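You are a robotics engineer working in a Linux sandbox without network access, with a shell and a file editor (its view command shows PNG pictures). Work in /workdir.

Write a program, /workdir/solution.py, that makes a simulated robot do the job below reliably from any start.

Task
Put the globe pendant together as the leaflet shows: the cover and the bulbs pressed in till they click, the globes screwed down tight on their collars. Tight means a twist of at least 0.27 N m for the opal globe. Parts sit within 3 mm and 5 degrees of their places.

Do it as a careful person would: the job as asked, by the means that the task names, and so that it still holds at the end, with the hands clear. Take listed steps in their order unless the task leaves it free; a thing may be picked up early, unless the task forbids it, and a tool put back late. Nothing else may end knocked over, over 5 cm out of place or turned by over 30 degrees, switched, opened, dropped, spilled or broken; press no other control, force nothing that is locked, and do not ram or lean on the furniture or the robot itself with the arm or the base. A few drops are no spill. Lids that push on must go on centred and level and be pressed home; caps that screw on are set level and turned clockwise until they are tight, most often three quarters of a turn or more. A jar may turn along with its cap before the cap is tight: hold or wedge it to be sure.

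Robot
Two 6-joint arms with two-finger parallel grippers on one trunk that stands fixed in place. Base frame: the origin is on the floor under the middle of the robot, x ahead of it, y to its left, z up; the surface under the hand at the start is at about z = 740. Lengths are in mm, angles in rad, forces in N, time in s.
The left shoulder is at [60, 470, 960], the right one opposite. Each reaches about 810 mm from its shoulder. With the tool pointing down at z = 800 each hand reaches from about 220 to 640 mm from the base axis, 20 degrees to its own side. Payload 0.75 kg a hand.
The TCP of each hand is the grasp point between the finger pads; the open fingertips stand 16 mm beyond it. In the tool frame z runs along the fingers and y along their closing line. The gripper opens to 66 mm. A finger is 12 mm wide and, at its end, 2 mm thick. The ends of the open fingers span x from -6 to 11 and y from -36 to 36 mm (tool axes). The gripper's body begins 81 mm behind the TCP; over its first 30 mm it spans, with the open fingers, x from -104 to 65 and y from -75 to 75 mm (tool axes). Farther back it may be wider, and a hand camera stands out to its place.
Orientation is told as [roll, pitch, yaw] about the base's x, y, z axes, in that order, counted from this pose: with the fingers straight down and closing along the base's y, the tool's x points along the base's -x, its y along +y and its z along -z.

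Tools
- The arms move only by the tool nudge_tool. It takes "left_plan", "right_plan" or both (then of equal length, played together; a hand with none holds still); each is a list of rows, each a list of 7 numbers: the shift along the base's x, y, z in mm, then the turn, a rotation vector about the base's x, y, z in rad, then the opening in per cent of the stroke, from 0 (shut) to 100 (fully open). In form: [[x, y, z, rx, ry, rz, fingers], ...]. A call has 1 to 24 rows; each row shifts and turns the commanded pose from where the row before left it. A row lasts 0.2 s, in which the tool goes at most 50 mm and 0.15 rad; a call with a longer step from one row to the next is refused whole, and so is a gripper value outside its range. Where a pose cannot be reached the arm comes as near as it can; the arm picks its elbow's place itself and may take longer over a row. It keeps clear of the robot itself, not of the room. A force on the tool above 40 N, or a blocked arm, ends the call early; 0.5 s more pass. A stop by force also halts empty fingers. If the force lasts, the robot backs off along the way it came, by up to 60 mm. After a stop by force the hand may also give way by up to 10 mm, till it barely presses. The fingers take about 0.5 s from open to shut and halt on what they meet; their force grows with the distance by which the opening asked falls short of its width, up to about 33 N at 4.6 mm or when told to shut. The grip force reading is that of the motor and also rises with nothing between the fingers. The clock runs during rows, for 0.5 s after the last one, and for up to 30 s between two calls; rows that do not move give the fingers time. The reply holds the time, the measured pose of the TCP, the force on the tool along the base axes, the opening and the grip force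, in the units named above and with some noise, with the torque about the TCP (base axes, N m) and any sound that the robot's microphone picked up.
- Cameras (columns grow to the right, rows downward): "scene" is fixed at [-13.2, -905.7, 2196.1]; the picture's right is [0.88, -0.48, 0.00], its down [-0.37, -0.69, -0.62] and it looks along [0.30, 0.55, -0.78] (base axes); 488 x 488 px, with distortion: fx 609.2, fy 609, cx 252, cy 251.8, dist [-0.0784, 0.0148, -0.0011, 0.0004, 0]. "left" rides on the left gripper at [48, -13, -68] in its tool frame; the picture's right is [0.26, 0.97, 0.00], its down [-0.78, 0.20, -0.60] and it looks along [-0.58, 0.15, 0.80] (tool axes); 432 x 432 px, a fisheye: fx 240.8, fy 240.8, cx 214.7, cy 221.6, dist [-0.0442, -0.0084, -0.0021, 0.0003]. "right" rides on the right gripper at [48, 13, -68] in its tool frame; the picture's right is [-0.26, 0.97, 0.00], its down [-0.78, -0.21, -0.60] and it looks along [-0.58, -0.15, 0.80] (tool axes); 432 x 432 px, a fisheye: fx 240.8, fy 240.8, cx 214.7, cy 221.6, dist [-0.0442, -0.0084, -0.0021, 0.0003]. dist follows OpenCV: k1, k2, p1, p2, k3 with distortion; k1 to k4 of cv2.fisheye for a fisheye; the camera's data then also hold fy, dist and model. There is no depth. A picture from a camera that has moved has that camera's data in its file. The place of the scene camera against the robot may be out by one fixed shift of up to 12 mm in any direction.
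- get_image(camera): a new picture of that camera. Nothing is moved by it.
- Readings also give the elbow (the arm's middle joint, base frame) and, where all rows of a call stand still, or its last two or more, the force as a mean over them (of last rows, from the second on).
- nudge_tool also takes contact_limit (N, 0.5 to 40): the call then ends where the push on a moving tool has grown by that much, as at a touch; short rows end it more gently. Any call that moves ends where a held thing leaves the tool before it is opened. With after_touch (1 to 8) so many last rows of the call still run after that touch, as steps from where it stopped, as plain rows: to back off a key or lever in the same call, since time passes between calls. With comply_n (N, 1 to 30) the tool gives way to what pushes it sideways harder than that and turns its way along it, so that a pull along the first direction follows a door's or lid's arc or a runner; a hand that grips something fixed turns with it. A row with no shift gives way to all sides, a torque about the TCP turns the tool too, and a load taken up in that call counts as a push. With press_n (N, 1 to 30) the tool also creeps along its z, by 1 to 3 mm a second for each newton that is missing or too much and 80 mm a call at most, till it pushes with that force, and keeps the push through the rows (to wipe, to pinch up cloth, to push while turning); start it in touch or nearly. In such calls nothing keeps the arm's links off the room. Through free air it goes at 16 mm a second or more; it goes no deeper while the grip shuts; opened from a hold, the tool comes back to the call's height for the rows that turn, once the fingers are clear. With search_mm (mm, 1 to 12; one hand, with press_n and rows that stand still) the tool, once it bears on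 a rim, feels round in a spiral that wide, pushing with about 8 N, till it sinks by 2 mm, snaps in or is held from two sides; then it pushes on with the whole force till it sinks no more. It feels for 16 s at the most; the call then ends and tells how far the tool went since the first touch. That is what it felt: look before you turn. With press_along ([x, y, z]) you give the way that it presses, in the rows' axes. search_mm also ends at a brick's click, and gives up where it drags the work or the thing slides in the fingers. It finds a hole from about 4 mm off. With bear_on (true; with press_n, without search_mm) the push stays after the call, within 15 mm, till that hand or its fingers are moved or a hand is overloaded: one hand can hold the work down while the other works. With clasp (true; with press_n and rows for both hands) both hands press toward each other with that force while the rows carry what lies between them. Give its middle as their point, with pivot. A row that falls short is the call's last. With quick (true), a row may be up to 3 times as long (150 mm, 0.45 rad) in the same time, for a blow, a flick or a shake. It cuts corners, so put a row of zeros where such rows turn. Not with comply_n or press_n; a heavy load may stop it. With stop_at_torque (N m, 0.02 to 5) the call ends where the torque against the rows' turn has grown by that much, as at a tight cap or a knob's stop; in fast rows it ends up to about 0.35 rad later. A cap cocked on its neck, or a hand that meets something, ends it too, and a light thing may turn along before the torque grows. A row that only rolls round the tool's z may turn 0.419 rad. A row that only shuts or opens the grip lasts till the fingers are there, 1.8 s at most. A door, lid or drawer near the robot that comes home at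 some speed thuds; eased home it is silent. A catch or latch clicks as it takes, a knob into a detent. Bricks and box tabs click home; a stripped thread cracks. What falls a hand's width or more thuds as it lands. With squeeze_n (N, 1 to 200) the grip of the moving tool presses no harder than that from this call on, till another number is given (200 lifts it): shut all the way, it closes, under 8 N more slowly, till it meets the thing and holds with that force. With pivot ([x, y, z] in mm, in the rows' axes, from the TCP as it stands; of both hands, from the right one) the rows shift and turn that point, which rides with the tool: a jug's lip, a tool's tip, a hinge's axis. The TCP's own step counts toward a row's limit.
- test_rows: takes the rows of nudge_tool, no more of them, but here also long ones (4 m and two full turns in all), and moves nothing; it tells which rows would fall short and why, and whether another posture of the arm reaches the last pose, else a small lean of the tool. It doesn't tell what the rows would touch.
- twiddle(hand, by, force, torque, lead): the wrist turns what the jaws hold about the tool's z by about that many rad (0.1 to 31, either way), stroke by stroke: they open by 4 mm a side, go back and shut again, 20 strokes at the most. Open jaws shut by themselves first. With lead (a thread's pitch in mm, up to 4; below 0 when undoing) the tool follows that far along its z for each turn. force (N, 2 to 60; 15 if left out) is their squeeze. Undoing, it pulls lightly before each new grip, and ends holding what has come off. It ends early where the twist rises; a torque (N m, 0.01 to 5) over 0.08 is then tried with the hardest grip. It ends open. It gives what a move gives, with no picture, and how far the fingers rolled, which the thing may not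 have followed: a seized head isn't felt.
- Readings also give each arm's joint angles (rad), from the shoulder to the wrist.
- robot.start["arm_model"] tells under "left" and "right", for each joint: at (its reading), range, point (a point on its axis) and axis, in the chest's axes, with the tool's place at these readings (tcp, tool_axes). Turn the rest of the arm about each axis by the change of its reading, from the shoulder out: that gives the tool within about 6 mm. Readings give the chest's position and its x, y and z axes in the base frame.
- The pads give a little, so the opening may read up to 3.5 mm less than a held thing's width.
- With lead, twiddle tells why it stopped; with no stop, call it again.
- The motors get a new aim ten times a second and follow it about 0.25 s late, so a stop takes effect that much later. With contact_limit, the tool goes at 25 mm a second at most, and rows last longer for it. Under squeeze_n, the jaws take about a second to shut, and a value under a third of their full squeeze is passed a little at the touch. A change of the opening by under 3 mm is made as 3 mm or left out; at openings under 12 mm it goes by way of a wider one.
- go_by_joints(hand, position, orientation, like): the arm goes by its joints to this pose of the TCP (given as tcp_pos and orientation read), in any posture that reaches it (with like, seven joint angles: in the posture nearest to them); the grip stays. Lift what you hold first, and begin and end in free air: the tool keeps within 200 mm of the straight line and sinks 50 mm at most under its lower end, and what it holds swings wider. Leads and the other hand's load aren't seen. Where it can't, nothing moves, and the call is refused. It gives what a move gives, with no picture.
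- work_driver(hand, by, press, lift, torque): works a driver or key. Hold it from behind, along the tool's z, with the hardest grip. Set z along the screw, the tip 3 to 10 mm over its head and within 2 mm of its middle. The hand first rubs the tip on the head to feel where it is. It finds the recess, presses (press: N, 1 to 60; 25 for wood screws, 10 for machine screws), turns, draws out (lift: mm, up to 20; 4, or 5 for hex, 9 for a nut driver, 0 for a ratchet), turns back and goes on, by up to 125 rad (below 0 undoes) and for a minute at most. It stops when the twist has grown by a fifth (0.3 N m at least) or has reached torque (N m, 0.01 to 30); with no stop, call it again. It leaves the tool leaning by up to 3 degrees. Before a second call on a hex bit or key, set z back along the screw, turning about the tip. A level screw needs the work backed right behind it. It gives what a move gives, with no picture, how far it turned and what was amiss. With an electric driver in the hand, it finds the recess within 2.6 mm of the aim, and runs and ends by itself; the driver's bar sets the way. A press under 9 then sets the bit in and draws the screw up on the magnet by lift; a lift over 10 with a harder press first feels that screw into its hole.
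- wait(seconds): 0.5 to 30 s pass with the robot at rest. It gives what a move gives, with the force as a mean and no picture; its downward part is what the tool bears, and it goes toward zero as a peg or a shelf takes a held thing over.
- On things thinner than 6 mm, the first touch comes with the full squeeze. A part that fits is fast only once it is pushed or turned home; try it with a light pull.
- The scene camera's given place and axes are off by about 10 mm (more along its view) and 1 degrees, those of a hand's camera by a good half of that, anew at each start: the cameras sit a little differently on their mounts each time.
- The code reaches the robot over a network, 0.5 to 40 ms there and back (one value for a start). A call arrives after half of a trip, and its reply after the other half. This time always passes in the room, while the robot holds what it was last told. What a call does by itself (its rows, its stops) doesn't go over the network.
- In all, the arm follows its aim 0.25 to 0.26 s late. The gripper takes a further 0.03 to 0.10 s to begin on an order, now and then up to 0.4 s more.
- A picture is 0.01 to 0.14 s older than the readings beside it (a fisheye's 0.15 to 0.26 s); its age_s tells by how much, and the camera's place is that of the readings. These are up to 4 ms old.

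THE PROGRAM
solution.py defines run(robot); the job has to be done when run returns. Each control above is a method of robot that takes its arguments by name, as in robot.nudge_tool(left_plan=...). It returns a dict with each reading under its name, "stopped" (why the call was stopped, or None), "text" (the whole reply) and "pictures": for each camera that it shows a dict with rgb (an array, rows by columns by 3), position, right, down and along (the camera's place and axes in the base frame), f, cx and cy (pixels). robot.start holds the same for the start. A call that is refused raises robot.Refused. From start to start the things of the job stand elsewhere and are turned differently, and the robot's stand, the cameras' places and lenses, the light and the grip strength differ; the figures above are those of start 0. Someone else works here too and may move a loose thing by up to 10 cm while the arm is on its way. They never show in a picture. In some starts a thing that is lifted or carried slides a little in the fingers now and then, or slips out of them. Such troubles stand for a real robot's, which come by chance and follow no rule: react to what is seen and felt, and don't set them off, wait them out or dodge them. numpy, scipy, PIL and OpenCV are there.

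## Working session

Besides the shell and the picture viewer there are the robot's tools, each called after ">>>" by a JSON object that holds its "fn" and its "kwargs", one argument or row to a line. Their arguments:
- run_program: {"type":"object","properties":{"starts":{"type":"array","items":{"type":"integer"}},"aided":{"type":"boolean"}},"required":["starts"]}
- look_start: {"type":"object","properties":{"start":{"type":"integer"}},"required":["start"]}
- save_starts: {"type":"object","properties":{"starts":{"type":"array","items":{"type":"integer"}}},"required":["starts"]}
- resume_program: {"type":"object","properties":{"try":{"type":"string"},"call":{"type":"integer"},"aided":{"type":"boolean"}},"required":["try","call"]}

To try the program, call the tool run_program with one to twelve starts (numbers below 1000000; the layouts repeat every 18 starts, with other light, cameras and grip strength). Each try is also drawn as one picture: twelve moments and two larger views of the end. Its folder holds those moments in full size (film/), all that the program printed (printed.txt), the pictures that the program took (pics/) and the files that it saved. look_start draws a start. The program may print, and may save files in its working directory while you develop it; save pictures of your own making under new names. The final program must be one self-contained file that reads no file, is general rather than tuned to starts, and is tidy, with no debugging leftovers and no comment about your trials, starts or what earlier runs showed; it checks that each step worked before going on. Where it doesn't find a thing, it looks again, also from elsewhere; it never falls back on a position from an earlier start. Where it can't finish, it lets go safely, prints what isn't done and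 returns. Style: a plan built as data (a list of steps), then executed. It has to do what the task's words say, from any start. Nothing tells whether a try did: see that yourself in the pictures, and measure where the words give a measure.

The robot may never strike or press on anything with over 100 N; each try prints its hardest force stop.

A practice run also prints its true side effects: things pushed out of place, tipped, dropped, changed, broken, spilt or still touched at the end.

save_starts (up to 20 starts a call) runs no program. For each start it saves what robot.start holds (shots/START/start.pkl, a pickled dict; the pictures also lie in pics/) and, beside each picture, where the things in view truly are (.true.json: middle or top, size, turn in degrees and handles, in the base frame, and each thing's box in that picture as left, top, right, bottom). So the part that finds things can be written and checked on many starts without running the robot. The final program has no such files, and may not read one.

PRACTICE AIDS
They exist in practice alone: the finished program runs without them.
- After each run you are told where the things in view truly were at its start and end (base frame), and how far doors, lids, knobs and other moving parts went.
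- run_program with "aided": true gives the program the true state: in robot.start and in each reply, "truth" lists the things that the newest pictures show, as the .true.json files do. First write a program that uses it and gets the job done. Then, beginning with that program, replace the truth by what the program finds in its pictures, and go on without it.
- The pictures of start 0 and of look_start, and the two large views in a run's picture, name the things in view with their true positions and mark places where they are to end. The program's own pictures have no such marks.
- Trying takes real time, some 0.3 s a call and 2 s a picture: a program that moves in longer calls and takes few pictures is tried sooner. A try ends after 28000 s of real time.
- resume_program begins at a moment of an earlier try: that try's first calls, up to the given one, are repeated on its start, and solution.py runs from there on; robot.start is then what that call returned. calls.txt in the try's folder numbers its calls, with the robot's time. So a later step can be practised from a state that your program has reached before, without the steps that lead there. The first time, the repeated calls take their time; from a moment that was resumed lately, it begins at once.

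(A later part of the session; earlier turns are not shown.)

```bash
cd /workdir && cat src/f_world.py src/g_close.py src/z_dev.py
```

```text
def from_above(views, height, image_of):
    """The pictures laid over each other as a map of the table, sharp for what lies at this height."""
    coarse, total, weights = cv2.resize(table_grid(height), None, fx=0.2, fy=0.2), 0, 1e-6
    for view in views:
        fine = cv2.resize(np.float32(np.dstack([view.project(coarse), 300 / norm(coarse - view.eye)])), CELLS[::-1])
        weight = np.atleast_3d(view.sample(view.clear, fine[..., :2]) * fine[..., 2] ** 2)
        total, weights = total + weight * np.atleast_3d(view.sample(image_of(view), fine[..., :2])), weights + weight
    return np.squeeze(total / weights)


def slab_score(image, solid, spin):
    """How much an oblong of the solid's size stands out from its surroundings."""
    (a, b), c, s = solid[3:5], np.cos(spin), np.sin(spin)

    def band(low, high):
        return mean_over(image, np.hypot(a, b) + 20, lambda x, y: np.abs(
            np.maximum(np.abs(c * x + s * y) - a, np.abs(c * y - s * x) - b) - (low + high) / 2) < (high - low) / 2)

    return np.minimum(band(-a, 0), band(-12, 0)) - band(4, 16)


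def fit_thing(thing, others, views, doubt, reaches=(6, 3, 2), outline=None):
    """Fit a thing's outline, leaving out what it or other things hide."""
    others = [other for other in others if other is not thing]
    return Fit(views, outline or OUTLINES[thing.kind], thing.pose, doubt, reaches,
               lambda pose: Solids([*others, Thing(thing.kind, pose)]))


def calibrate(arms, views):
    """First by the round parts, which show in single pictures, then by these and the slabs together."""
    for arm in arms:
        calibrate_mount(arm, views)
    for view in views:
        view.locate()
    sightings = [sighting for view in views for sighting in sightings_in(view)]
    for radius in (35, 20):
        groups = [group for group in clusters(sightings, radius) if len(group) > 1]
        if len(groups) < 3:
            raise Setback("too few parts were seen")
        things = calibrate_joints(arms, views, groups)
    things += World().find_slabs(views)
    for _ in range(2):
        groups = []
        for thing in things:
            fits = [(view, fit_thing(thing, things, [view], doubts(5, 5, 0.5, 0.5), (8, 4, 2, 1.5)))
                    for view in views if norm(view.eye - thing.place) < 600]
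            groups.append([Sighting(thing.kind, view, fit) for view, fit in fits if fit.sure > 0.5])
        things = calibrate_joints(arms, views, [group for group in groups if group])


def likely_places(views, kind, solids):
    """Where the map of the table shows a patch of about the part's size and colour."""
    heights = {"globe": (34, 48), "collar": (9, 25), "cover": (16, 34), "bulb": range(10, 60, 8)}[kind]
    scores = []
    for height in heights:
        if kind == "bulb":
            image = from_above(views, height, lambda view: np.dstack([view.colour, view.maps["thing"]]))
            core = ring_mean(image, 0, 5)
            score = 1.5 * core[..., 3] ** 3 * norm(core - ring_mean(image, 10, 15))
        elif kind == "collar":
            image = from_above(views, height, lambda view: view.maps["brass"])
            score = ring_mean(image, 13, 19) - ring_mean(image, 25, 30)
        else:
            material, size = {"globe": ("white", 28), "cover": ("dark", 20)}[kind]
            image = from_above(views, height, lambda view: view.maps[material])
            score = ring_mean(image, 0, size) - 1.5 * ring_mean(image, size + 10, size + 18)
        likely = score >= min(0.15, score.max())
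        score[likely] *= solids.gap(table_grid(height)[likely]) > 5
        scores.append(score)
    scores = np.dstack(scores)
    return [np.r_[CORNER + np.multiply(cell, CELL), TABLE + heights[scores[cell].argmax()]]
            for cell in peaks(scores.max(2), 0.15, 9)[:16 if kind == "bulb" else 8]]


# The ways in which a part can lie: its axes and the height of its middle.
RESTS = {"cover": [(np.eye(3), 10), (rot(0, np.pi / 2), 18), (rot(1, np.pi / 2), 23)], "collar": [(np.eye(3), 4.5)],
         "bulb": [(np.eye(3), 21), (rot(0, np.pi / 2), 7.5)], "globe": [(np.eye(3), 34)]}
SEATS = {"cover": np.array([[0, 0, 26.0]]), "collar": SOCKETS - 12.5 * UP, "bulb": SOCKETS + 12 * UP,
         "globe": SOCKETS + 26 * UP}


class World:
    """What is known of the table: the canopy and the parts fitted to it, the holders and the loose parts.

    fitted tells for each filled seat, given by the part's kind and the seat's number, how high the part stands over it.
    """

    def __init__(self):
        self.canopy, self.holders, self.loose, self.fitted = None, [], [], {}
        self.bare, self.usable = np.zeros(CELLS), np.zeros(CELLS)

    def seat(self, kind, number):
        return self.canopy.pose @ frame(SEATS[kind][number])

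    def vacant(self, kind):
        return [number for number in range(len(SEATS[kind])) if (kind, number) not in self.fitted]

    def things(self, but=None):
        fitted = [Thing(key[0], shifted(self.seat(*key), rise * UP)) for key, rise in self.fitted.items() if key != but]
        return [thing for thing in [self.canopy, *self.holders, *self.loose, *fitted] if thing and thing is not but]

    def ground(self, place, but=None, radius=3.0):
        """The height of what a foot of this radius would stand on under the place."""
        heights = np.arange(TABLE, max(place[2], TABLE + 1), 0.5)
        points = arc(place * [1, 1, 0], *square_to(UP), radius) + heights[:, None, None] * UP
        return heights[Solids(self.things(but)).gap(points).min(1) < 0.25].max(initial=TABLE)

    def at_rest(self, part, pose):
        """A part's measured pose, set upright and onto its ground if it nearly is so."""
        if tilt(pose) > 7 * DEG:
            return pose
        pose = frame(pose[:3, 3], swing(pose[:3, 2], UP) @ pose[:3, :3])
        foot = pose[:3, 3] - FOOT[part.kind] * UP
        drop = min((foot[2] - self.ground(foot + 4 * UP, part, radius) for radius in (1, 5, 14)), key=abs)
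        return shifted(pose, -drop * UP) if abs(drop) < 3 else pose

    def fit_canopy(self, views, guess, doubt, reaches, others=()):
        """Fit the canopy's outline together with those of the parts on it."""
        parts = [Thing("canopy", np.eye(4))] + [Thing(kind, frame(SEATS[kind][number] + rise * UP))
                                                for (kind, number), rise in self.fitted.items()]

        def outline(eye):
            return [(curve + part.place, material)
                    for part in parts for curve, material in MOUNTED[part.kind](eye - part.place)]

        return Fit(views, outline, guess, doubt, reaches,
                   lambda pose: Solids([*others, *(Thing(part.kind, pose @ part.pose) for part in parts)]))

    def fit_slab(self, kind, views, guess):
        if kind != "canopy":
            return fit_thing(Thing(kind, guess), [], views, doubts(10, 0, 0, 5), (8, 4, 2))
        if self.canopy and guess[:, 0] @ self.canopy.pose[:, 0] < 0:
            guess = guess @ frame(axes=rot(2, np.pi))
        return self.fit_canopy(views, guess, doubts(10, 0, 0, 5), (8, 4, 2))

    def find_slabs(self, views):
        """The canopy, then the holders."""
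        image, slabs = from_above(views, 16, lambda view: view.maps["brass"]), []
        grid, spins = table_grid(0), np.arange(0, 180, 6) * DEG
        for kind in ("canopy", "globe holder", "bulb holder"):
            scores = np.dstack([slab_score(image, SOLIDS[kind][0], spin) for spin in spins])
            guesses = [frame(grid[cell], rot(2, spins[scores[cell].argmax()]))
                       for cell in peaks(scores.max(2), 0.15, 15)[:4]]
            guesses += [thing.pose for thing in self.things() if thing.kind == kind]
            best = max((self.fit_slab(kind, views, guess) for guess in guesses), key=lambda fit: fit.sure, default=None)
            if best and best.sure > 0.35:
                slabs.append(Thing(kind, best.pose, best.sure))
            elif kind == "canopy":
                raise Setback("the canopy was not found")
        return slabs

    def read(self, views):
        (self.canopy, *self.holders), self.loose = self.find_slabs(views), []
        self.bare = from_above(views, 0, lambda view: view.maps["table"])
        groups = clusters([sighting for view in views for sighting in sightings_in(view)], 18)
        for kind in ("globe", "cover", "collar", "bulb"):
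            if self.vacant(kind):
                places = [np.median([s.place for s in group], 0) for group in groups if group[0].kind == kind]
                self.find_parts(views, kind, places + likely_places(views, kind, Solids(self.things())))
        explained = np.array([Solids(self.things()).gap(rows) < 25 for rows in np.split(table_grid(10), 10)])
        self.usable = CELL * cv2.distanceTransform(np.uint8((self.bare > 0.5) | np.vstack(explained)), cv2.DIST_L2, 5)

    def has_changed(self, view, place, also=()):
        """Whether a picture shows something round a place where the table should be bare."""
        grid = table_grid(0)
        points = grid[(norm((grid - place)[..., :2]) < 75) & (self.bare > 0.85)]
        points = points[view.sees(points) & (view.shows("thing", points) > 0.7)] if len(points) else points
        return len(points) and np.sum(~Solids([*self.things(), *also]).hides(points, view.eye, 6)) * CELL ** 2 > 250

    def ways_to_lie(self, kind, place):
        ground, poses = self.ground(place), []
        for number, (axes, height) in enumerate(RESTS[kind]):
            for spin in np.arange(0, 180 if kind == "cover" else 360 if number else 1, 22.5) * DEG:
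                poses.append(frame([*place[:2], ground + height], rot(2, spin) @ axes))
        return poses

    def find_parts(self, views, kind, places):
        doubt = doubts(8, 4, *{"cover": (2, 15), "collar": (3, 0), "bulb": (3, 12), "globe": (0, 0)}[kind])
        fits = []
        for poses in (self.ways_to_lie(kind, place) for place in places):
            place = poses[0][:3, 3]
            near = sorted((view for view in views if view.sees(place)), key=lambda view: norm(view.eye - place))
            if kind != "cover":
                near = [view for view in near if view.shows("dark", arc(place, *square_to(UP), 15)).mean() < 0.5]
            if len(near) > 1:
                rough = max((Fit(near[:4], OUTLINES[kind], pose, doubt, (6, 3, 2)) for pose in poses),
                            key=lambda fit: fit.sure)
                fit = fit_thing(Thing(kind, rough.pose), self.things(), near[:7], doubt, (4, 2, 1.5))
                around = (arc(fit.place, *square_to(UP), 55)[:, :2] - CORNER) / CELL
                fit.sure *= 0.7 + 0.3 * ramp(View.sample(self.bare, around[:, ::-1]).mean(), 0.1, 0.35)
                fits.append(fit)
        self.spare = getattr(self, "spare", {}) | {kind: []}  # dev
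        for fit in sorted(fits, key=lambda fit: -fit.sure):
            core = apply(fit.pose, np.outer([-10, 0, 10, 18] if kind == "bulb" else [0], UP))
            if fit.sure > 0.4 and Solids(self.things()).gap(core).min() > 0.5:
                if sum(part.kind == kind for part in self.loose) < len(self.vacant(kind)):
                    self.loose.append(Thing(kind, self.at_rest(Thing(kind, fit.pose), fit.pose), fit.sure))
                else:  # dev
                    self.spare[kind].append((round(float(fit.sure), 2), fit.place.round().tolist()))  # dev
# ------------------------------------------------------------------------------------------ parts from close by

def evidence(view, solids, material, points):
    """What a picture shows at some points, and whether it can see them."""
    return view.shows(material, points), view.sees(points) & ~solids.hides(points, view.eye)


def orient_bulb(pose, views, solids):
    """Which end has the white band, where the chips run, and which way the flat base stands; and how clear that is."""
    def contrast(material, first, second):
        total = 0.0
        for view in views:
            values, seen = evidence(view, solids, material, apply(pose, [*first, *second]))
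            total += np.mean(np.subtract(*np.split(values, 2)) * np.logical_and(*np.split(seen, 2)))
        return total

    if tilt(pose) > 45 * DEG and contrast("plain", [15 * UP, 17 * UP], [-7 * UP, -9 * UP]) > 0:
        pose = pose @ frame(8 * UP, rot(0, np.pi))
    angles, wave = np.arange(0, 360, 5) * DEG, 0
    for view, z in product(views, CHIPS):
        outs = rot(2, angles)[..., 0]
        points = apply(pose, 7.6 * outs + z * UP)
        values, seen = evidence(view, solids, "warm", points)
        square = ramp(np.sum(outs @ pose[:3, :3].T * unit(view.eye - points), 1), 0.2, 0.45)
        wave += np.sum(ramp(values, 1.1, 2.2) * seen * square * np.exp(4j * angles))
    pose = pose @ frame(axes=rot(2, np.angle(wave) / 4))
    ends = np.array([[x, 0, z] for x in (-4.7, 4.7) for z in (-20.3, -19, -17.5)])
    lead = contrast("plain", ends, ends[:, [1, 0, 2]])
    return pose @ frame(axes=rot(2, (lead < 0) * np.pi / 2)), abs(lead) / 0.5


def orient_globe(pose, views, solids):
    """Where on a globe the pictures agree on brass that is not just background; and how clear that is."""
    heights = np.linspace(-1, 1, 1500)
    ways = rot(2, 2.39996 * np.arange(1500))[..., 0] * np.sqrt(1 - heights[:, None] ** 2) + np.outer(heights, UP)
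    centre, votes = pose[:3, 3], np.zeros(len(ways))
    for view in views:
        eye, points = view.eye - centre, centre + 34.3 * ways
        warmth, seen = evidence(view, solids, "warm", points)
        across = ways - np.outer(ways @ unit(eye), unit(eye))
        unlike = sum(np.abs(view.shows(m, points) - view.shows(m, centre + 42 * unit(across))) for m in ("warm", "shine"))
        vote = np.where(norm(np.cross(unit(points - view.eye), eye)) < 30, 3 * ramp(warmth, 0.75, 1.15) - 2,
                        (1.5 + 1.5 * ramp(unlike, 0.2, 0.6)) * ramp(warmth, 0.45, 0.85) - 2)
        votes += vote * seen * beside_globe(33 * ways, eye) * 150 / norm(eye)
    angles = np.arccos(np.clip(ways @ ways.T, -1, 1)) / DEG
    score = (ramp(angles, 27, 22) * (0.3 + 0.7 * ramp(angles, 10, 16))) @ votes
    air_under_it = min(solids.gap(centre - 27 * UP), centre[2] - 27 - TABLE)
    score[0] += 5 + np.clip(15 * (air_under_it - 3.3), -60, 60)
    score[1:][heights[1:] < -0.55] = -np.inf  # at rest a globe stands on its neck or lies on its side
    best = score.argmax()
    return frame(centre, axes_along(-ways[best])), (score[best] - score[angles[best] > 30].max()) / 5


def study(part, things, views):
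    """A bulb's or globe's whole pose from several pictures, and how clear it is: 1 is clear enough."""
    doubt = doubts(4, 2, 3, 10) if part.kind == "bulb" else doubts(4, 3)
    views = [view.altered(leniency=float(part.kind == "bulb")) for view in views]
    fits = [(view, fit_thing(part, things, [view], doubt, (8, 5, 3, 2))) for view in views]
    fits = [(view, fit) for view, fit in fits if fit.sure > 0.3]
    if not fits:
        raise Setback(f"a {part.kind} is no longer where it was")
    place = np.average([fit.place for _, fit in fits], 0, [norm(view.eye - fit.place) ** -3 for view, fit in fits])
    views = [view.altered(pose=shifted(view.pose, place - fit.place)) for view, fit in fits]
    others = [thing for thing in things if thing is not part]
    pose = fit_thing(Thing(part.kind, frame(place, part.pose[:3, :3])), others, views, doubt).pose
    pose, clearness = {"bulb": orient_bulb, "globe": orient_globe}[part.kind](pose, views, Solids(others))
    fit = fit_thing(Thing(part.kind, pose), others, views, doubts(2, 2, 6, 6), (4, 3, 2), DETAILS[part.kind])
    study.fit = fit  # dev
    return fit.pose, clearness


# ---- development recorder (not in the final program)
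import pickle as _pickle, time as _time, traceback as _tb
_inner_run = run
EVENTS = []
np.set_printoptions(precision=1, suppress=True, linewidth=200)
_KIND = {'pendant canopy': 'canopy', 'brass collar': 'collar', 'opal globe': 'globe', 'terminal cover': 'cover', 'capsule bulb': 'bulb'}
_NOTES = []
_LIMIT = 6


def note(*a):
    _NOTES.append("%d " % len(REC.log) + " ".join("%.2f" % x if isinstance(x, float) else str(x) for x in a))
    if a[0] == "SETBACK" and sum("SETBACK" in n for n in _NOTES) >= _LIMIT:
        raise SystemError(str(a[1]))


def mark(*a):
    EVENTS.append((a[0], len(REC.log) - 1, *[np.copy(x) if isinstance(x, np.ndarray) else x for x in a[1:]]))


def true(kind, place):
    for e in REC.log[::-1][:6]:
        ts = [t for t in e[2].get("truth") or [] if _KIND.get(t["name"]) == kind]
        if ts:
            t = min(ts, key=lambda t: norm(np.subtract(t["centre"], place)))
            return "TRUE %s y%.0f t%.0f" % (np.subtract(t["centre"], place) + 2 * UP * (kind == "globe"), t["yaw"], t["tilt"])
    return ""


class _Rec:
    def __init__(self, robot):
        self._r = robot; self.start = robot.start; self.Refused = robot.Refused
        self.log = [("start", {}, robot.start, 0)]

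    def __getattr__(self, name):
        f = getattr(self._r, name)
        def call(**kw):
            t = _time.time()
            try:
                r = f(**kw)
            except self.Refused as e:
                self.log.append((name, kw, {"refused": str(e)}, _time.time() - t)); raise
            self.log.append((name, kw, r, _time.time() - t))
            return r
        return call


def run(robot):
    global REC
    REC = _Rec(robot)
    t, c = _time.time(), _time.process_time()
    try:
        _inner_run(REC)
    except SystemError as e:
        print("DEV STOP", e, [n for n in _NOTES if "STEP" in n][-1])
    except Exception:
        print(_tb.format_exc())
    finally:
        with open("log.pkl", "wb") as f:
            _pickle.dump(REC.log, f)
        with open("events.pkl", "wb") as f:
            _pickle.dump(EVENTS, f)
        with open("notes.txt", "w") as f:
            f.write("\n".join(_NOTES) + "\n")
        n = sum(e[0] == "get_image" for e in REC.log)
        print("real %.0f s, cpu %.0f s, %d calls, %d pics (%.0f s)" % (_time.time() - t, _time.process_time() - c, len(REC.log) - 1, n, sum(e[3] for e in REC.log if e[0] == "get_image")))
```

```bash
cd /workdir && cat lib.py tp.py tn.sh tt.py ed.py build.py; ls runs | tail -30; diff -rq src src_bak2
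```

```text
import pickle,sys,glob,time,json,os
EVENTS=[]
def note(*a): pass
def mark(*a): pass
def true(*a): return ''
for _f in sorted(glob.glob('/workdir/src/[a-y]_*.py')):
    exec(compile(open(_f).read(),_f,'exec'))
from mont import mont
np.set_printoptions(precision=1,suppress=True,linewidth=180)
KIND={'pendant canopy':'canopy','globe holder':'globe holder','brass collar':'collar','bulb holder':'bulb holder','opal globe':'globe','terminal cover':'cover','capsule bulb':'bulb'}
def load(d): return pickle.load(open(f'/workdir/runs/{d}/log.pkl','rb'))
def events(d): return pickle.load(open(f'/workdir/runs/{d}/events.pkl','rb'))
def pics(L):
    for i,(n,kw,r,_) in enumerate(L):
        if 'clock' in r: last=r
        if n=='get_image': yield i,kw['camera'],r['pictures'][kw['camera']],last
def truths(L):
    T={}
    for n,kw,r,_ in L:
        for t in r.get('truth',[]): T[(t['name'],tuple(t['centre']))]=t
    return list(T.values())
class Fake:
    class Refused(Exception): pass
    def __init__(s,start): s.start=start
def arms(L): return {h:Arm(Fake(L[0][2]),h) for h in HANDS}
def views(L,A,sel=None):
    out=[]
    for i,h,p,last in pics(L):
        if sel is not None and i not in sel: continue
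        A[h].read(last); v=View(p,A[h]); v.i=i; v.truth=last.get('truth'); out.append(v)
    return out
def draw(view,fits,z=3,crop=None,size=None,mask=False):
    im=view.rgb[...,::-1].copy()
    if mask: im[view.clear<.5,2]//=2; im[view.clear<.5,2]+=90
    im=cv2.resize(im,None,fx=z,fy=z,interpolation=cv2.INTER_CUBIC)
    allp=[]
    for f in fits:
        o=0
        for v,a in zip(f.views,f.marks):
            if v is view:
                allp.append(a)
                for k,p in enumerate(a):
                    c=[(255,0,255),(0,0,255),(0,200,0)][f.state[o+k]]
                    cv2.circle(im,tuple(np.round(((p+.5)*z-.5)*4).astype(int)),6,c,-1,cv2.LINE_AA,2)
            o+=len(a)
    if crop and allp:
        P=np.clip(np.concatenate(allp),0,431); c=(P.min(0)+P.max(0))/2; r=(P.max(0)-P.min(0)).max()/2+crop
        im=cv2.getRectSubPix(im,(int(2*r*z),)*2,tuple(map(float,c*z)))
    if size: im=cv2.resize(im,(size,size),interpolation=cv2.INTER_AREA)
    return im
def align(P,Q):
    P,Q=np.array(P),np.array(Q); a,b=P[:,:2]-P[:,:2].mean(0),Q[:,:2]-Q[:,:2].mean(0)
    th=np.arctan2((a[:,0]*b[:,1]-a[:,1]*b[:,0]).sum(),(a*b).sum()); R=rot(2,th)
    return frame(np.r_[(Q.mean(0)-R@P.mean(0))[:2],0],R)
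def tnear(TR,kind,p): return min([t for t in TR if KIND.get(t['name'])==kind],key=lambda t:norm(np.array(t['centre'][:2])-p[:2]))
def surveyed(s):
    L=load(f'008_start{s}'); A=arms(L)
    for a,e in zip(A.values(),pickle.load(open(f'/workdir/runs/008_start{s}/err.pkl','rb'))): a.errors=e
    return list(A.values()),views(L,A),truths(L)
def world(s):
    TH,bare=pickle.load(open(f'/workdir/runs/008_start{s}/world.pkl','rb')); W=World(); TH=[Thing(*t) for t in TH]
    W.canopy,W.holders,W.loose,W.bare=TH[0],TH[1:3],TH[3:],bare; return W
def moved(d):
    L=load(d); seen={}
    for i,(n,kw,r,_) in enumerate(L):
        for t in r.get('truth') or []:
            if KIND.get(t['name']) in FOOT and all(norm(np.subtract(t['centre'],c))>4 for c in seen.get(t['name'],[])):
                seen.setdefault(t['name'],[]).append(t['centre'])
                if i>70: print(i,n,t['name'],t['centre'],t['tilt'],[(e[2].get('left_tcp_pos'),e[2].get('right_tcp_pos')) for e in L[i-1:i+1]])
def replay(d):
    L=load(d); E=events(d); A=arms(L); w=[e for e in E if e[0]=='world'][0]
    for a,e in zip(A.values(),w[2]): a.errors=e
    W=World(); TH=[Thing(*t) for t in w[3]]; W.canopy=TH[0]; W.holders=[t for t in TH if 'holder' in t.kind]; W.loose=[t for t in TH if t.kind in FOOT]; W.bare=w[4]
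    return L,E,A,W
def crop(v,p,mm,size):
    r=v.focal[0]*mm/norm(p-v.eye); c=v.project(p); M=np.array([[2*r/size,0,c[0]-r],[0,2*r/size,c[1]-r]])
    return cv2.warpAffine(v.rgb[...,::-1].copy(),M,(size,size),flags=cv2.INTER_CUBIC|cv2.WARP_INVERSE_MAP)
def replay(d,call=0):
    L=load(d); E=events(d); A=arms(L); ws=[e for e in E if e[0]=='world']; w=([e for e in ws if e[1]<=call] or ws[:1])[-1]
    for a,e in zip(A.values(),w[2]): a.errors=e
    W=World(); TH=[Thing(*t) for t in w[3]]; W.canopy=TH[0]; W.holders=[t for t in TH if 'holder' in t.kind]; W.fitted=dict.fromkeys(w[5],0) if len(w)>5 else {}
    W.loose=[t for t in TH[:len(TH)-len(W.fitted)] if t.kind in FOOT]; W.bare=w[4]
    return L,E,A,W
def at(run,c):
    L,E,A,W=replay(run,c); v=views(L,A,[c-1])[0]
    cs=[e for e in E if e[0]=='canopy' and e[1]<=c-1]
    if cs:
        e=cs[-1]; v.things=[Thing(*t) for t in e[4]]; v.canopy=e[3]
    hs=[e for e in E if e[0]=='held' and e[1]==c-1]
    if hs: v.held=Thing(hs[0][2],hs[0][3]); v.newheld=hs[0][4]
    return v,W
def grid(ims,n):
    ims=ims+[ims[0]*0]*(-len(ims)%n); cv2.imwrite('v/a.png',np.vstack([np.hstack(ims[i:i+n]) for i in range(0,len(ims),n)]))
from lib import *
TT=pickle.load(open('truth.pkl','rb')); st=pickle.load(open('shots/0/start.pkl','rb'))
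def tw(s):
    W=World(); rng=np.random.default_rng(s)
    for t in TT[s%18]:
        k=KIND.get(t['name']); p=np.array(t['centre']); R=rot(2,t['yaw']*DEG)
        if not k: continue
        if k in('collar','globe'): R=np.eye(3)
        if t['tilt']>3: R=rot(2,rng.uniform(0,7))@rot(0,t['tilt']*DEG)@rot(2,rng.uniform(0,7))
        if k=='globe': p=p+2*R[:,2]
        if k=='collar': p[2]+=.5
        if k in FOOT: W.loose.append(Thing(k,frame(p,R)))
        elif k=='canopy': W.canopy=Thing(k,frame([*p[:2],740],rot(2,np.pi)@R))
        else: W.holders.append(Thing(k,frame([*p[:2],740],R)))
    g=table_grid(0); W.usable=np.minimum(g[...,0]-170,600-abs(g[...,1])); return W
def d(m): return f'{m.arm.hand[0]}{lean_of(m.pick.pose)/DEG:.0f}/{m.cost:.0f}'
class Sim(Job):
    o=''
    def inspect(s,p): p.inspected=True
    def pick(s,m): s.world.loose.remove(m.part)
    def put_down(s,m): s.world.loose.append(Thing(m.part.kind,m.goal,parkings=m.part.parkings+1)); s.o+=f' [{m.part.kind[:3]} {d(m)}]'
    def look_from(s,a,p):
        c=s.world.canopy; c.pose=shifted(c.pose,[-20,0,0]); s.o+=' PULL'; raise StopIteration
    def draw_canopy(s):
        try: Job.draw_canopy(s)
        except StopIteration: pass
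if __name__=='__main__':
 for s in map(int,sys.argv[1:]):
    J=Sim(Fake(st)); W=J.world=tw(s); t0=time.time(); J.o=f'{s}:'
    try:
        J.make_room()
        for k in FOOT:
            J.o+=f' |'
            for n in range(len(SEATS[k])):
                m=J.fetch(k,n); J.o+=' '+d(m); W.fitted[k,n]=0
                if k=='globe':
                    p=plan_strokes(J.arms,W,n); J.o+=f'({p[1]/DEG:.0f}:{(p[2]-p[3])/DEG:.0f})' if p else '(NONE)'
    except Setback as e: J.o+=' FAIL '+str(e)
    print(J.o,'t%.0f'%(time.time()-t0),flush=True)
#!/bin/bash
# tn.sh 019_1 from to
f=runs/${1/_/_start}/notes.txt
grep -v "^    " $f | awk -v a=${2:-0} -v b=${3:-99999} '$1>=a && $1<=b' | grep -v "lower\|   turn\|spot \|push\| held\|canopy \[\|bundle\|  pull" | sed 's/array//g; s/  */ /g' | cut -c1-${W:-150}
from lib import *
def show(run,a,b,h=None):
    L=load(run)
    for j in range(a,min(b,len(L)-1)+1):
        n,kw,r,_=L[j]
        if n=='nudge_tool': h='left' if 'left_plan' in kw else 'right'
        if 'clock' in r and h:
            ts=[t for t in r.get('truth') or [] if KIND.get(t['name']) in FOOT]
            t=min(ts,key=lambda t:norm(np.subtract(t['centre'],r[h+'_tcp_pos']))) if ts else dict(name='',centre='',tilt='',yaw='')
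            print(j,np.sum(kw.get(h+'_plan',[[0]*3]),0)[:3],r[h+'_tcp_pos'],r[h+'_orientation'],r[h+'_force'],r[h+'_width'],r.get('heard') or '',t['name'][-6:],t['centre'],t['tilt'],t['yaw'])
if __name__=='__main__':
    for a in sys.argv[1:]:
        run,i,j=a.split(':'); show(run.replace('_','_start'),int(i),int(j)); print()
def sub(p,*pairs):
    p=p if '/' in p else [f for f in __import__('glob').glob(f'/workdir/src/{p}_*.py')][0]
    t=open(p).read()
    for a,b in zip(pairs[::2],pairs[1::2]):
        if isinstance(a,tuple):
            i=t.index(a[0]); j=t.index(a[1],i) if a[1] else len(t); t=t[:i]+b+t[j:]
        else:
            assert a in t,(p,a); t=t.replace(a,b)
    open(p,'w').write(t)
import sys,glob,os
args=sys.argv[1:]
final='final' in args
if final or not args or args[0]=='all':
    extra=[a for a in args if a not in('final','all')]
    args=[os.path.basename(f)[:-3] for f in sorted(glob.glob('src/[a-y]_*.py'))]+extra+([] if final else ['z_dev'])
out=''
for f in args:
    t=open(f if '/' in f else f'src/{f}.py').read()
    if final: t='\n'.join(l for l in t.split('\n') if not l.endswith('# dev'))
    out+=('\n\n' if out else '')+t.strip('\n')+'\n'
open('solution.py','w').write(out)
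compile(out,'solution.py','exec')
012_start17
012_start2
012_start3
013_start3
014_start3
015_start2
015_start3
016_start14
016_start17
016_start2
016_start3
017_start3
018_start14
018_start15
018_start17
018_start2
018_start3
018_start7
019_start0
019_start1
019_start10
019_start12
019_start13
019_start14
019_start15
019_start2
019_start4
019_start5
019_start6
019_start8
Files src/b_things.py and src_bak2/b_things.py differ
Files src/d_arm.py and src_bak2/d_arm.py differ
Files src/f_world.py and src_bak2/f_world.py differ
Files src/h_plan.py and src_bak2/h_plan.py differ
Files src/i_bench.py and src_bak2/i_bench.py differ
Files src/j_job.py and src_bak2/j_job.py differ
Files src/z_dev.py and src_bak2/z_dev.py differ
```

```bash
cd /workdir && grep -n "PARKED\|SETBACK" runs/018_*/notes.txt runs/019_*/notes.txt | sed 's/runs\///; s/\/notes.txt:[0-9]*//' | cut -c1-150
```

```text
018_start14:463 SETBACK the right arm was stopped: stopped in row 4 (right hand): the force on the tool passed its limit at 40 N (the readings are fro
018_start14:481 SETBACK things round a bulb have moved
018_start17:169 SETBACK the right arm was stopped: stopped in row 4 (right hand): the force on the tool passed its limit at 40 N (the readings are fro
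018_start17:187 PARKED bulb [ 330.4 -509.7  760.9] TRUE [-2.4  0.7  0.1] y90 t0
018_start17:363 PARKED globe [380.5  -1.1 774. ] TRUE [-2.5  2.1  0. ] y159 t0
018_start2:71 SETBACK things round a collar have moved
018_start3:180 SETBACK things round a globe have moved
018_start3:711 SETBACK the canopy is no longer where it was
018_start7:99 PARKED collar [242.4  36.5 745.2] TRUE [-3.4  2.5 -1.2] y125 t0
019_start0:141 PARKED cover [252.1 -28.7 749. ] TRUE [ 3.9 -2.3  1. ] y109 t0
019_start0:165 SETBACK nudge_tool was refused: row 14 steps farther than a row can; nothing moved
019_start0:179 PARKED cover [280.7 269.6 748.6] TRUE [ 2.3 -0.6  1.4] y93 t0
019_start0:304 SETBACK things round a collar have moved
019_start0:1102 SETBACK the globe did not go in
019_start0:1116 PARKED globe [322.4 206.3 773.4] TRUE [ 3.6 -0.3  0.6] y-97 t0
019_start0:1701 SETBACK the globe does not sit right
019_start0:1765 SETBACK the canopy was not found
019_start0:1827 SETBACK the canopy was not found
019_start1:101 PARKED cover [289.6 -19.4 749.9] TRUE [ 3.4 -1.6  0.1] y-96 t0
019_start1:186 PARKED globe [382.2  -1.  775.1] TRUE [ 3.8 -1.  -1.1] y170 t0
019_start1:222 PARKED cover [270.2 -19.5 750. ] TRUE [ 3.8 -0.5  0. ] y-85 t0
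019_start1:254 PARKED cover [270.3 -20.1 749.8] TRUE [ 3.7 -0.9  0.2] y-85 t0
019_start1:285 PARKED cover [270.1 -21.5 749.9] TRUE [ 3.9 -0.5  0.1] y-85 t0
019_start1:316 PARKED collar [229.8  69.3 742.7] TRUE [ 3.2 -2.3  1.3] y150 t0
019_start1:349 PARKED globe [361.7 -11.1 774.5] TRUE [ 3.3 -0.9 -0.5] y159 t0
019_start1:451 PARKED bulb [ 331.  -111.9  761.2] TRUE [ 3.  -0.1 -0.2] y96 t0
019_start1:495 PARKED globe [331.6  92.3 774.8] TRUE [ 4.4 -1.3 -0.8] y-26 t0
019_start1:526 PARKED globe [351.9  -1.1 774.5] TRUE [ 3.1 -1.9 -0.5] y149 t0
019_start1:556 PARKED globe [349.3   1.3 774.4] TRUE [ 3.7 -1.3 -0.4] y148 t0
019_start1:588 PARKED globe [349.8  -0.5 774.5] TRUE [ 3.2 -1.5 -0.5] y148 t0
019_start1:619 PARKED globe [351.2   0.2 774.5] TRUE [ 3.8 -1.2 -0.5] y148 t0
019_start1:651 PARKED globe [350.8   0.5 774.5] TRUE [ 3.2 -1.5 -0.5] y148 t0
019_start1:651 SETBACK no cover could be brought to its place
019_start1:747 PARKED cover [251.7 -29.9 749.8] TRUE [ 3.3 -0.1  0.2] y-84 t0
019_start1:787 PARKED globe [340.4  -9.3 774.5] TRUE [ 3.6 -0.7 -0.5] y147 t0
019_start1:821 PARKED globe [341.9  -9.3 774.5] TRUE [ 3.1 -1.7 -0.5] y147 t0
019_start1:852 PARKED globe [340.5 -10.9 774.6] TRUE [ 3.5 -1.1 -0.6] y148 t0
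019_start1:882 PARKED cover [241.  -39.  749.9] TRUE [4.  0.  0.1] y-85 t0
019_start1:915 PARKED cover [240.3 -38.  749.8] TRUE [3.7 0.  0.2] y-84 t0
019_start1:948 PARKED cover [240.7 -38.8 749.9] TRUE [ 3.3 -0.2  0.1] y-83 t0
019_start1:980 PARKED collar [240.1  61.3 745. ] TRUE [ 3.9 -0.3 -1. ] y121 t0
019_start1:1035 PARKED bulb [ 321.7 -111.7  761. ] TRUE [ 2.3 -0.3  0. ] y96 t0
019_start1:1069 PARKED globe [330.7 -11.1 774.8] TRUE [ 3.3 -0.9 -0.8] y148 t0
019_start1:1069 SETBACK a part is out of reach
019_start1:1147 SETBACK the fingers did not get round the cover
019_start1:1246 PARKED cover [259.  -58.7 749.9] TRUE [ 4.  -0.3  0.1] y-84 t0
019_start1:1286 PARKED globe [351.1 -31.6 774.6] TRUE [ 2.9 -1.4 -0.6] y148 t0
019_start1:1346 SETBACK things round a bulb have moved
019_start1:1440 PARKED cover [240.9 -39.2 749.8] TRUE [3.1 0.2 0.2] y-83 t0
019_start1:1481 PARKED globe [331.1 -31.7 774.8] TRUE [ 3.9 -1.3 -0.8] y149 t0
019_start1:1514 PARKED globe [330.9 -28.7 774.7] TRUE [ 3.1 -1.3 -0.7] y149 t0
019_start1:1545 PARKED globe [330.2 -30.2 774.7] TRUE [ 3.8 -0.8 -0.7] y149 t0
019_start1:1580 PARKED cover [289.7 190.6 749.4] TRUE [ 4.3 -0.6  0.6] y-84 t0
019_start1:2006 SETBACK the canopy is no longer where it was
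019_start1:2197 SETBACK nudge_tool was refused: row 1 steps farther than a row can; nothing moved
019_start12:97 PARKED cover [349.9 -70.8 749. ] TRUE [ 3.1 -3.2  1. ] y-106 t0
019_start12:273 SETBACK no collar was found
019_start12:384 PARKED globe [310.5   0.  773.3] TRUE [ 4.5 -1.   0.7] y-79 t0
019_start12:424 SETBACK things round a globe have moved
019_start12:596 SETBACK the right arm was stopped: stopped in row 4 (right hand): the force on the tool passed its limit at 40 N (the readings are fro
019_start12:600 SETBACK the free place is no longer free
019_start12:602 SETBACK the right arm was stopped: stopped in row 17 (right hand): the held thing left the tool; the commanded pose is now the measure
019_start12:718 SETBACK the bulb has shifted too far in the fingers
019_start2:99 PARKED cover [320.5  -0.8 749.2] TRUE [-1.5  1.8  0.8] y70 t0
019_start2:388 SETBACK the right arm was stopped: stopped in row 4 (right hand): the force on the tool passed its limit at 40 N (the readings are from
019_start2:389 SETBACK the right arm was stopped: stopped in row 16 (right hand): the held thing left the tool; the commanded pose is now the measured
019_start2:507 SETBACK the bulb has shifted too far in the fingers
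019_start2:521 PARKED bulb [333.1 -69.  761.1] TRUE [-2.1 -1.  -0.1] y58 t0
019_start2:648 SETBACK the bulb has shifted too far in the fingers
019_start2:663 PARKED bulb [ 331.4 -266.9  760.9] TRUE [-1.4 -3.1  0.1] y-89 t0
019_start2:778 SETBACK the bulb has shifted too far in the fingers
019_start2:794 SETBACK things round a bulb have moved
019_start5:96 PARKED collar [270.2 -30.9 744.7] TRUE [-0.2  2.9 -0.7] y-162 t0
019_start5:147 SETBACK things round a bulb have moved
019_start5:459 PARKED globe [279.7  12.  774.2] TRUE [ 0.3  3.  -0.2] y-3 t0
019_start5:708 SETBACK the canopy is no longer where it was
019_start5:708 SETBACK there is no place to set the bulb down
019_start5:708 SETBACK there is no place to set the bulb down
019_start5:708 SETBACK there is no place to set the bulb down
019_start5:708 SETBACK there is no place to set the bulb down
```

```bash
cd /workdir && for a in "019_5 110 148" "019_1 1310 1347" "019_2 778 795"; do set -- $a; grep -v "^    " runs/${1/_/_start}/notes.txt | awk -v a=$2 -v b=$3 '$1>=a && $1<=b' | cut -c1-140; echo; done; python3 tt.py 019_5:131:146 019_1:1333:1345 019_2:782:793
```

```text
110 spot bulb [ 0.4 -2.6  0.2] 0.54 0.80 0.88
114 spot bulb [0.  0.5 0.7] 0.61 0.88 0.95
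114 inspect bulb [427.3  55.6 761. ] t2 y102 3.1333556 TRUE [-0.3  2.4  0. ] y-76 t0
114 stranded [('collar', array([625.1, -28.6, 744.5]), None)]
114 PICK left bulb [427.3  55.6 761. ] cost 2.47 lean 15->15 open 31.00
119 spot bulb [ 0.1 -0.5 -0.1] 0.62 0.80 1.00
123 spot bulb [ 0.4 -0.1 -0.1] 0.54 0.80 0.88
124    lower [  0.8   0.1 -19.8] [-1.   1.1  1.9] 4.0
125    lower [  0.3   0.4 -15.5] [-0.4  0.1  2.7] 4.0
126    lower [ -0.8   0.3 -12. ] [ 0.1 -1.3  2.3] 4.0
127    lower [-0.  -0.7 -7.7] [-1.6  1.9  2.3] 4.0
128    lower [ 0.8 -1.4 -2.6] [-1.2  1.3  1.8] 4.0
129    lower [ 1.7 -2.5  2.4] [-4.9  5.4  2.3] 2.5
130 gripped 12.90 [ 1.2 -1.2  2.4] TRUE [0.2 1.9 0.2] y-76 t1
134 held [-1.3 -0.  -0.3] [ 0.3 -0.2 -0.1] 0.59 53 58 w 12.90 
137 held [0. 0. 0.] [-0.  0.  0.] 0.68 61 69 w 12.90 
139    lower [ 0.8 -0.6 -2.8] [-2.6  2.3  3.2] 4.0
140    lower [ 0.3 -0.2 -2.7] [-4.2  4.2  5.6] 2.7
141    lower [ 0.1  0.5 -2.9] [-3.2  5.1  8.3] 2.7
147 spot bulb [4.2 0.4 0. ] 0.25 0.80 0.40
147 SETBACK things round a bulb have moved

1310 spot bulb [-0.1  0.3 -1. ] 0.54 0.88 0.84
1310 inspect bulb [ 321.5 -109.5  761. ] t0 y97 1.529463 TRUE [ 2.5 -2.5  0. ] y96 t0
1310 PICK left bulb [ 321.5 -109.5  761. ] cost 3.98 lean 25->25 open 31.00
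1317 spot bulb [ 0.  -2.4  0.1] 0.51 0.80 0.82
1321 spot bulb [-0.1  0.2  0.1] 0.43 0.80 0.70
1322    lower [ -0.7  -0.9 -21.8] [-3.5  7.1  2.3] 4.0
1323    lower [ -0.9  -0.8 -17.8] [-4.9  9.1  2.5] 4.0
1324    lower [ -0.2   0.  -13.1] [-4.3  8.1  2. ] 4.0
1325    lower [ 0.5  0.6 -9.5] [-2.7  6.2  3. ] 4.0
1326    lower [ 0.2  2.1 -7.9] [-0.2  1.2  3.3] 4.0
1327    lower [-0.5  2.2 -5.4] [0.  0.2 2.1] 4.0
1328    lower [-0.2  1.5 -1.3] [-0.2 -1.9  2.2] 4.0
1329    lower [0.4 0.3 1.7] [ 1.8 -1.9  1.4] 2.2
1330 gripped 13.70 [-0.7 -0.5  2.1] TRUE [ 3.6  0.7 -0.1] y96 t0
1334 held [ 0.1  0.2 -1.6] [0.9 0.6 0.9] 0.71 60 62 w 13.70 
1337 held [-0. -0. -0.] [-0.  0.  0.] 0.74 72 70 w 13.70 
1339    lower [-0.5 -1.6 -4.3] [-3.5  9.   4.3] 4.0
1340    lower [-1.2  0.8 -4. ] [-4.3 10.8  7.4] 4.0
1346 spot bulb [3.1 0.7 0. ] 0.20 0.80 0.33
1346 SETBACK things round a bulb have moved

778 held [ 2.  -0.1 -2.6] [-4.3 19.1 -4.8] 0.71 34 74 w 12.90 SLID
778 canopy [-0.1  0.3 -2.9] [-0.1 -0.2  0.1] 0.52 0.21
778 SETBACK the bulb has shifted too far in the fingers
783 held [0.2 0.  0.1] [-0.2 -0.   0.2] 0.67 70 68 w 12.90 
785    lower [-0.1  0.6 -6.3] [-7.1 -5.6  3.2] 4.0
786    lower [-0.7 -0.4 -2.1] [-7.  -4.7  3.3] 4.0
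787    lower [-0.8 -0.6 -1. ] [-5.8 -4.1  4.7] 2.1
788    lower [-0.8 -0.6 -0.9] [-3.2 -2.9  7. ] 1.4
794 spot bulb [0. 0. 0.] 0.00 0.00 0.00
794 SETBACK things round a bulb have moved

131 [-0.   6.7 66.9] [427.5, 52.1, 870.7] [0.066, -0.265, -0.923] [0.5, -0.8, -4.3] 12.9  e bulb [430.0, 55.0, 854.0] 1 -76.0
132 [0 0 0] [427.6, 51.8, 871.3] [0.067, -0.267, -0.923] [0.8, -1.6, -5.2] 12.9  e bulb [430.0, 55.0, 854.0] 1 -76.0
134 [-72.5 -75.2 -13.1] [358.3, -23.2, 875.1] [0.073, -0.272, -1.082] [-2.9, 7.3, -0.5] 12.9  e bulb [361.0, -20.0, 857.0] 1 -85.0
135 [0 0 0] [358.4, -23.3, 875.1] [0.073, -0.272, -1.082] [-4.2, 7.3, 0.3] 12.9  e bulb [361.0, -20.0, 857.0] 1 -85.0
137 [ -4.3   3.  -94.8] [354.2, -22.7, 783.8] [0.063, -0.249, -1.108] [-2.7, 3.0, 2.0] 12.9  e bulb [358.0, -18.0, 766.0] 0 -86.0
138 [ 2.8  1.9 -4. ] [355.1, -20.8, 778.5] [0.063, -0.241, -1.11] [-2.6, 2.3, 3.2] 12.9  e bulb [359.0, -16.0, 761.0] 0 -86.0
139 [ 0.5 -0.4 -2.7] [355.5, -21.2, 778.4] [0.063, -0.244, -1.112] [-4.2, 4.2, 5.6] 12.9  e bulb [359.0, -17.0, 761.0] 0 -86.0
140 [ 0.2 -0.1 -2.7] [355.6, -21.9, 778.5] [0.063, -0.25, -1.112] [-3.2, 5.1, 8.3] 12.9  e bulb [360.0, -17.0, 761.0] 0 -86.0
141 [0.  0.  7.6] [355.6, -21.6, 778.5] [0.061, -0.246, -1.112] [-2.5, 1.3, 2.5] 12.9  e bulb [360.0, -17.0, 761.0] 0 -87.0
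142 [0. 0. 0.] [356.2, -19.6, 777.3] [0.058, -0.243, -1.112] [1.9, -3.9, -0.3] 31.1  e bulb [367.0, -17.0, 760.0] 20 -87.0
143 [ 1.8 -9.2 43.3] [357.2, -22.3, 802.8] [0.068, -0.251, -1.105] [2.5, -2.0, -4.3] 31.1  e bulb [376.0, -22.0, 748.0] 91 -99.0
144 [-2.2  3.6 64.9] [356.3, -21.6, 868.5] [0.066, -0.246, -1.101] [0.6, -2.9, -4.3] 31.1  e bulb [376.0, -22.0, 748.0] 91 -99.0
145 [0 0 0] [356.4, -21.8, 869.0] [0.066, -0.246, -1.101] [1.4, -2.6, -3.6] 31.1  e bulb [376.0, -22.0, 748.0] 91 -99.0

1334 [13.4 -8.6 -8.2] [318.7, -92.7, 871.2] [-0.081, -0.452, -0.962] [-4.6, 9.7, -0.6] 13.7  e bulb [319.0, -93.0, 850.0] 0 96.0
1335 [0 0 0] [318.8, -92.8, 871.2] [-0.082, -0.452, -0.962] [-3.5, 8.2, 0.2] 13.7  e bulb [319.0, -94.0, 850.0] 0 96.0
1337 [ 15.4 -25.2 -87.2] [334.1, -117.5, 784.2] [-0.073, -0.454, -0.962] [-2.6, 5.1, 2.7] 13.7  e bulb [333.0, -118.0, 763.0] 1 96.0
1338 [-2.1 -2.4 -4. ] [334.5, -118.3, 782.3] [-0.073, -0.456, -0.96] [-3.5, 9.0, 4.3] 13.7  e bulb [334.0, -119.0, 761.0] 1 96.0
1339 [-0.3 -1.  -4. ] [335.2, -120.6, 782.0] [-0.075, -0.46, -0.958] [-4.3, 10.8, 7.4] 13.7  e bulb [335.0, -121.0, 761.0] 1 96.0
1340 [0.  0.  9.2] [334.9, -120.2, 782.1] [-0.073, -0.457, -0.958] [-2.8, 3.5, 1.1] 13.7  e bulb [334.0, -121.0, 761.0] 1 96.0
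1341 [0. 0. 0.] [333.9, -118.7, 781.3] [-0.068, -0.447, -0.96] [-3.9, 6.5, 0.4] 30.7  e bulb [340.0, -120.0, 761.0] 15 96.0
1342 [ 3.9 -2.8 40.2] [335.2, -121.2, 805.9] [-0.073, -0.464, -0.957] [4.0, -8.8, -4.8] 30.7  e bulb [361.0, -118.0, 748.0] 91 94.0
1343 [-22.3  31.6  49.6] [316.0, -93.1, 859.8] [-0.078, -0.454, -0.963] [4.9, -10.6, -2.9] 30.7   globe [354.0, -33.0, 772.0] 0 148.0
1344 [0 0 0] [315.9, -93.0, 860.0] [-0.078, -0.454, -0.963] [5.3, -9.9, -3.9] 30.7   globe [354.0, -33.0, 772.0] 0 148.0

783 [ 31.8   6.5 -74.2] [336.5, -214.0, 792.7] [-0.016, -1.023, -2.95] [-8.0, -4.8, 3.1] 12.9  e bulb [330.0, -219.0, 771.0] 1 -135.0
784 [ 0.3  0.1 -4. ] [337.0, -214.4, 788.5] [-0.016, -1.023, -2.951] [-7.1, -5.6, 3.2] 12.9  e bulb [330.0, -219.0, 767.0] 1 -135.0
785 [-1.2  2.1 -4. ] [337.7, -213.4, 784.3] [-0.014, -1.023, -2.953] [-7.0, -4.7, 3.3] 12.9  e bulb [331.0, -218.0, 762.0] 1 -135.0
786 [-0.4 -0.3 -2.1] [337.7, -213.2, 783.2] [-0.016, -1.019, -2.953] [-5.8, -4.1, 4.7] 12.9  e bulb [331.0, -218.0, 761.0] 1 -135.0
787 [-0.5 -0.4 -1.4] [337.7, -213.2, 783.1] [-0.016, -1.019, -2.953] [-3.2, -2.9, 7.0] 12.9  e bulb [331.0, -218.0, 761.0] 1 -135.0
788 [0.  0.  4.7] [337.7, -213.1, 783.1] [-0.016, -1.019, -2.953] [-0.7, -0.8, 1.6] 12.9  e bulb [331.0, -218.0, 761.0] 1 -135.0
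789 [0. 0. 0.] [337.8, -213.0, 782.9] [-0.016, -1.017, -2.953] [2.9, 2.1, -0.4] 31.1  e bulb [331.0, -218.0, 761.0] 0 -135.0
790 [-1.7 -0.1 32.8] [335.3, -214.1, 806.8] [-0.014, -1.028, -2.953] [9.7, 6.2, -5.2] 31.1  e bulb [331.0, -218.0, 761.0] 0 -135.0
791 [-29.9  -7.3  56.1] [308.7, -219.4, 865.5] [-0.023, -1.021, -2.949] [9.3, 4.4, -4.4] 31.1  e bulb [331.0, -218.0, 761.0] 0 -135.0
792 [0 0 0] [308.6, -219.4, 865.7] [-0.023, -1.021, -2.949] [8.1, 4.9, -3.9] 31.1  e bulb [331.0, -218.0, 761.0] 0 -135.0
```

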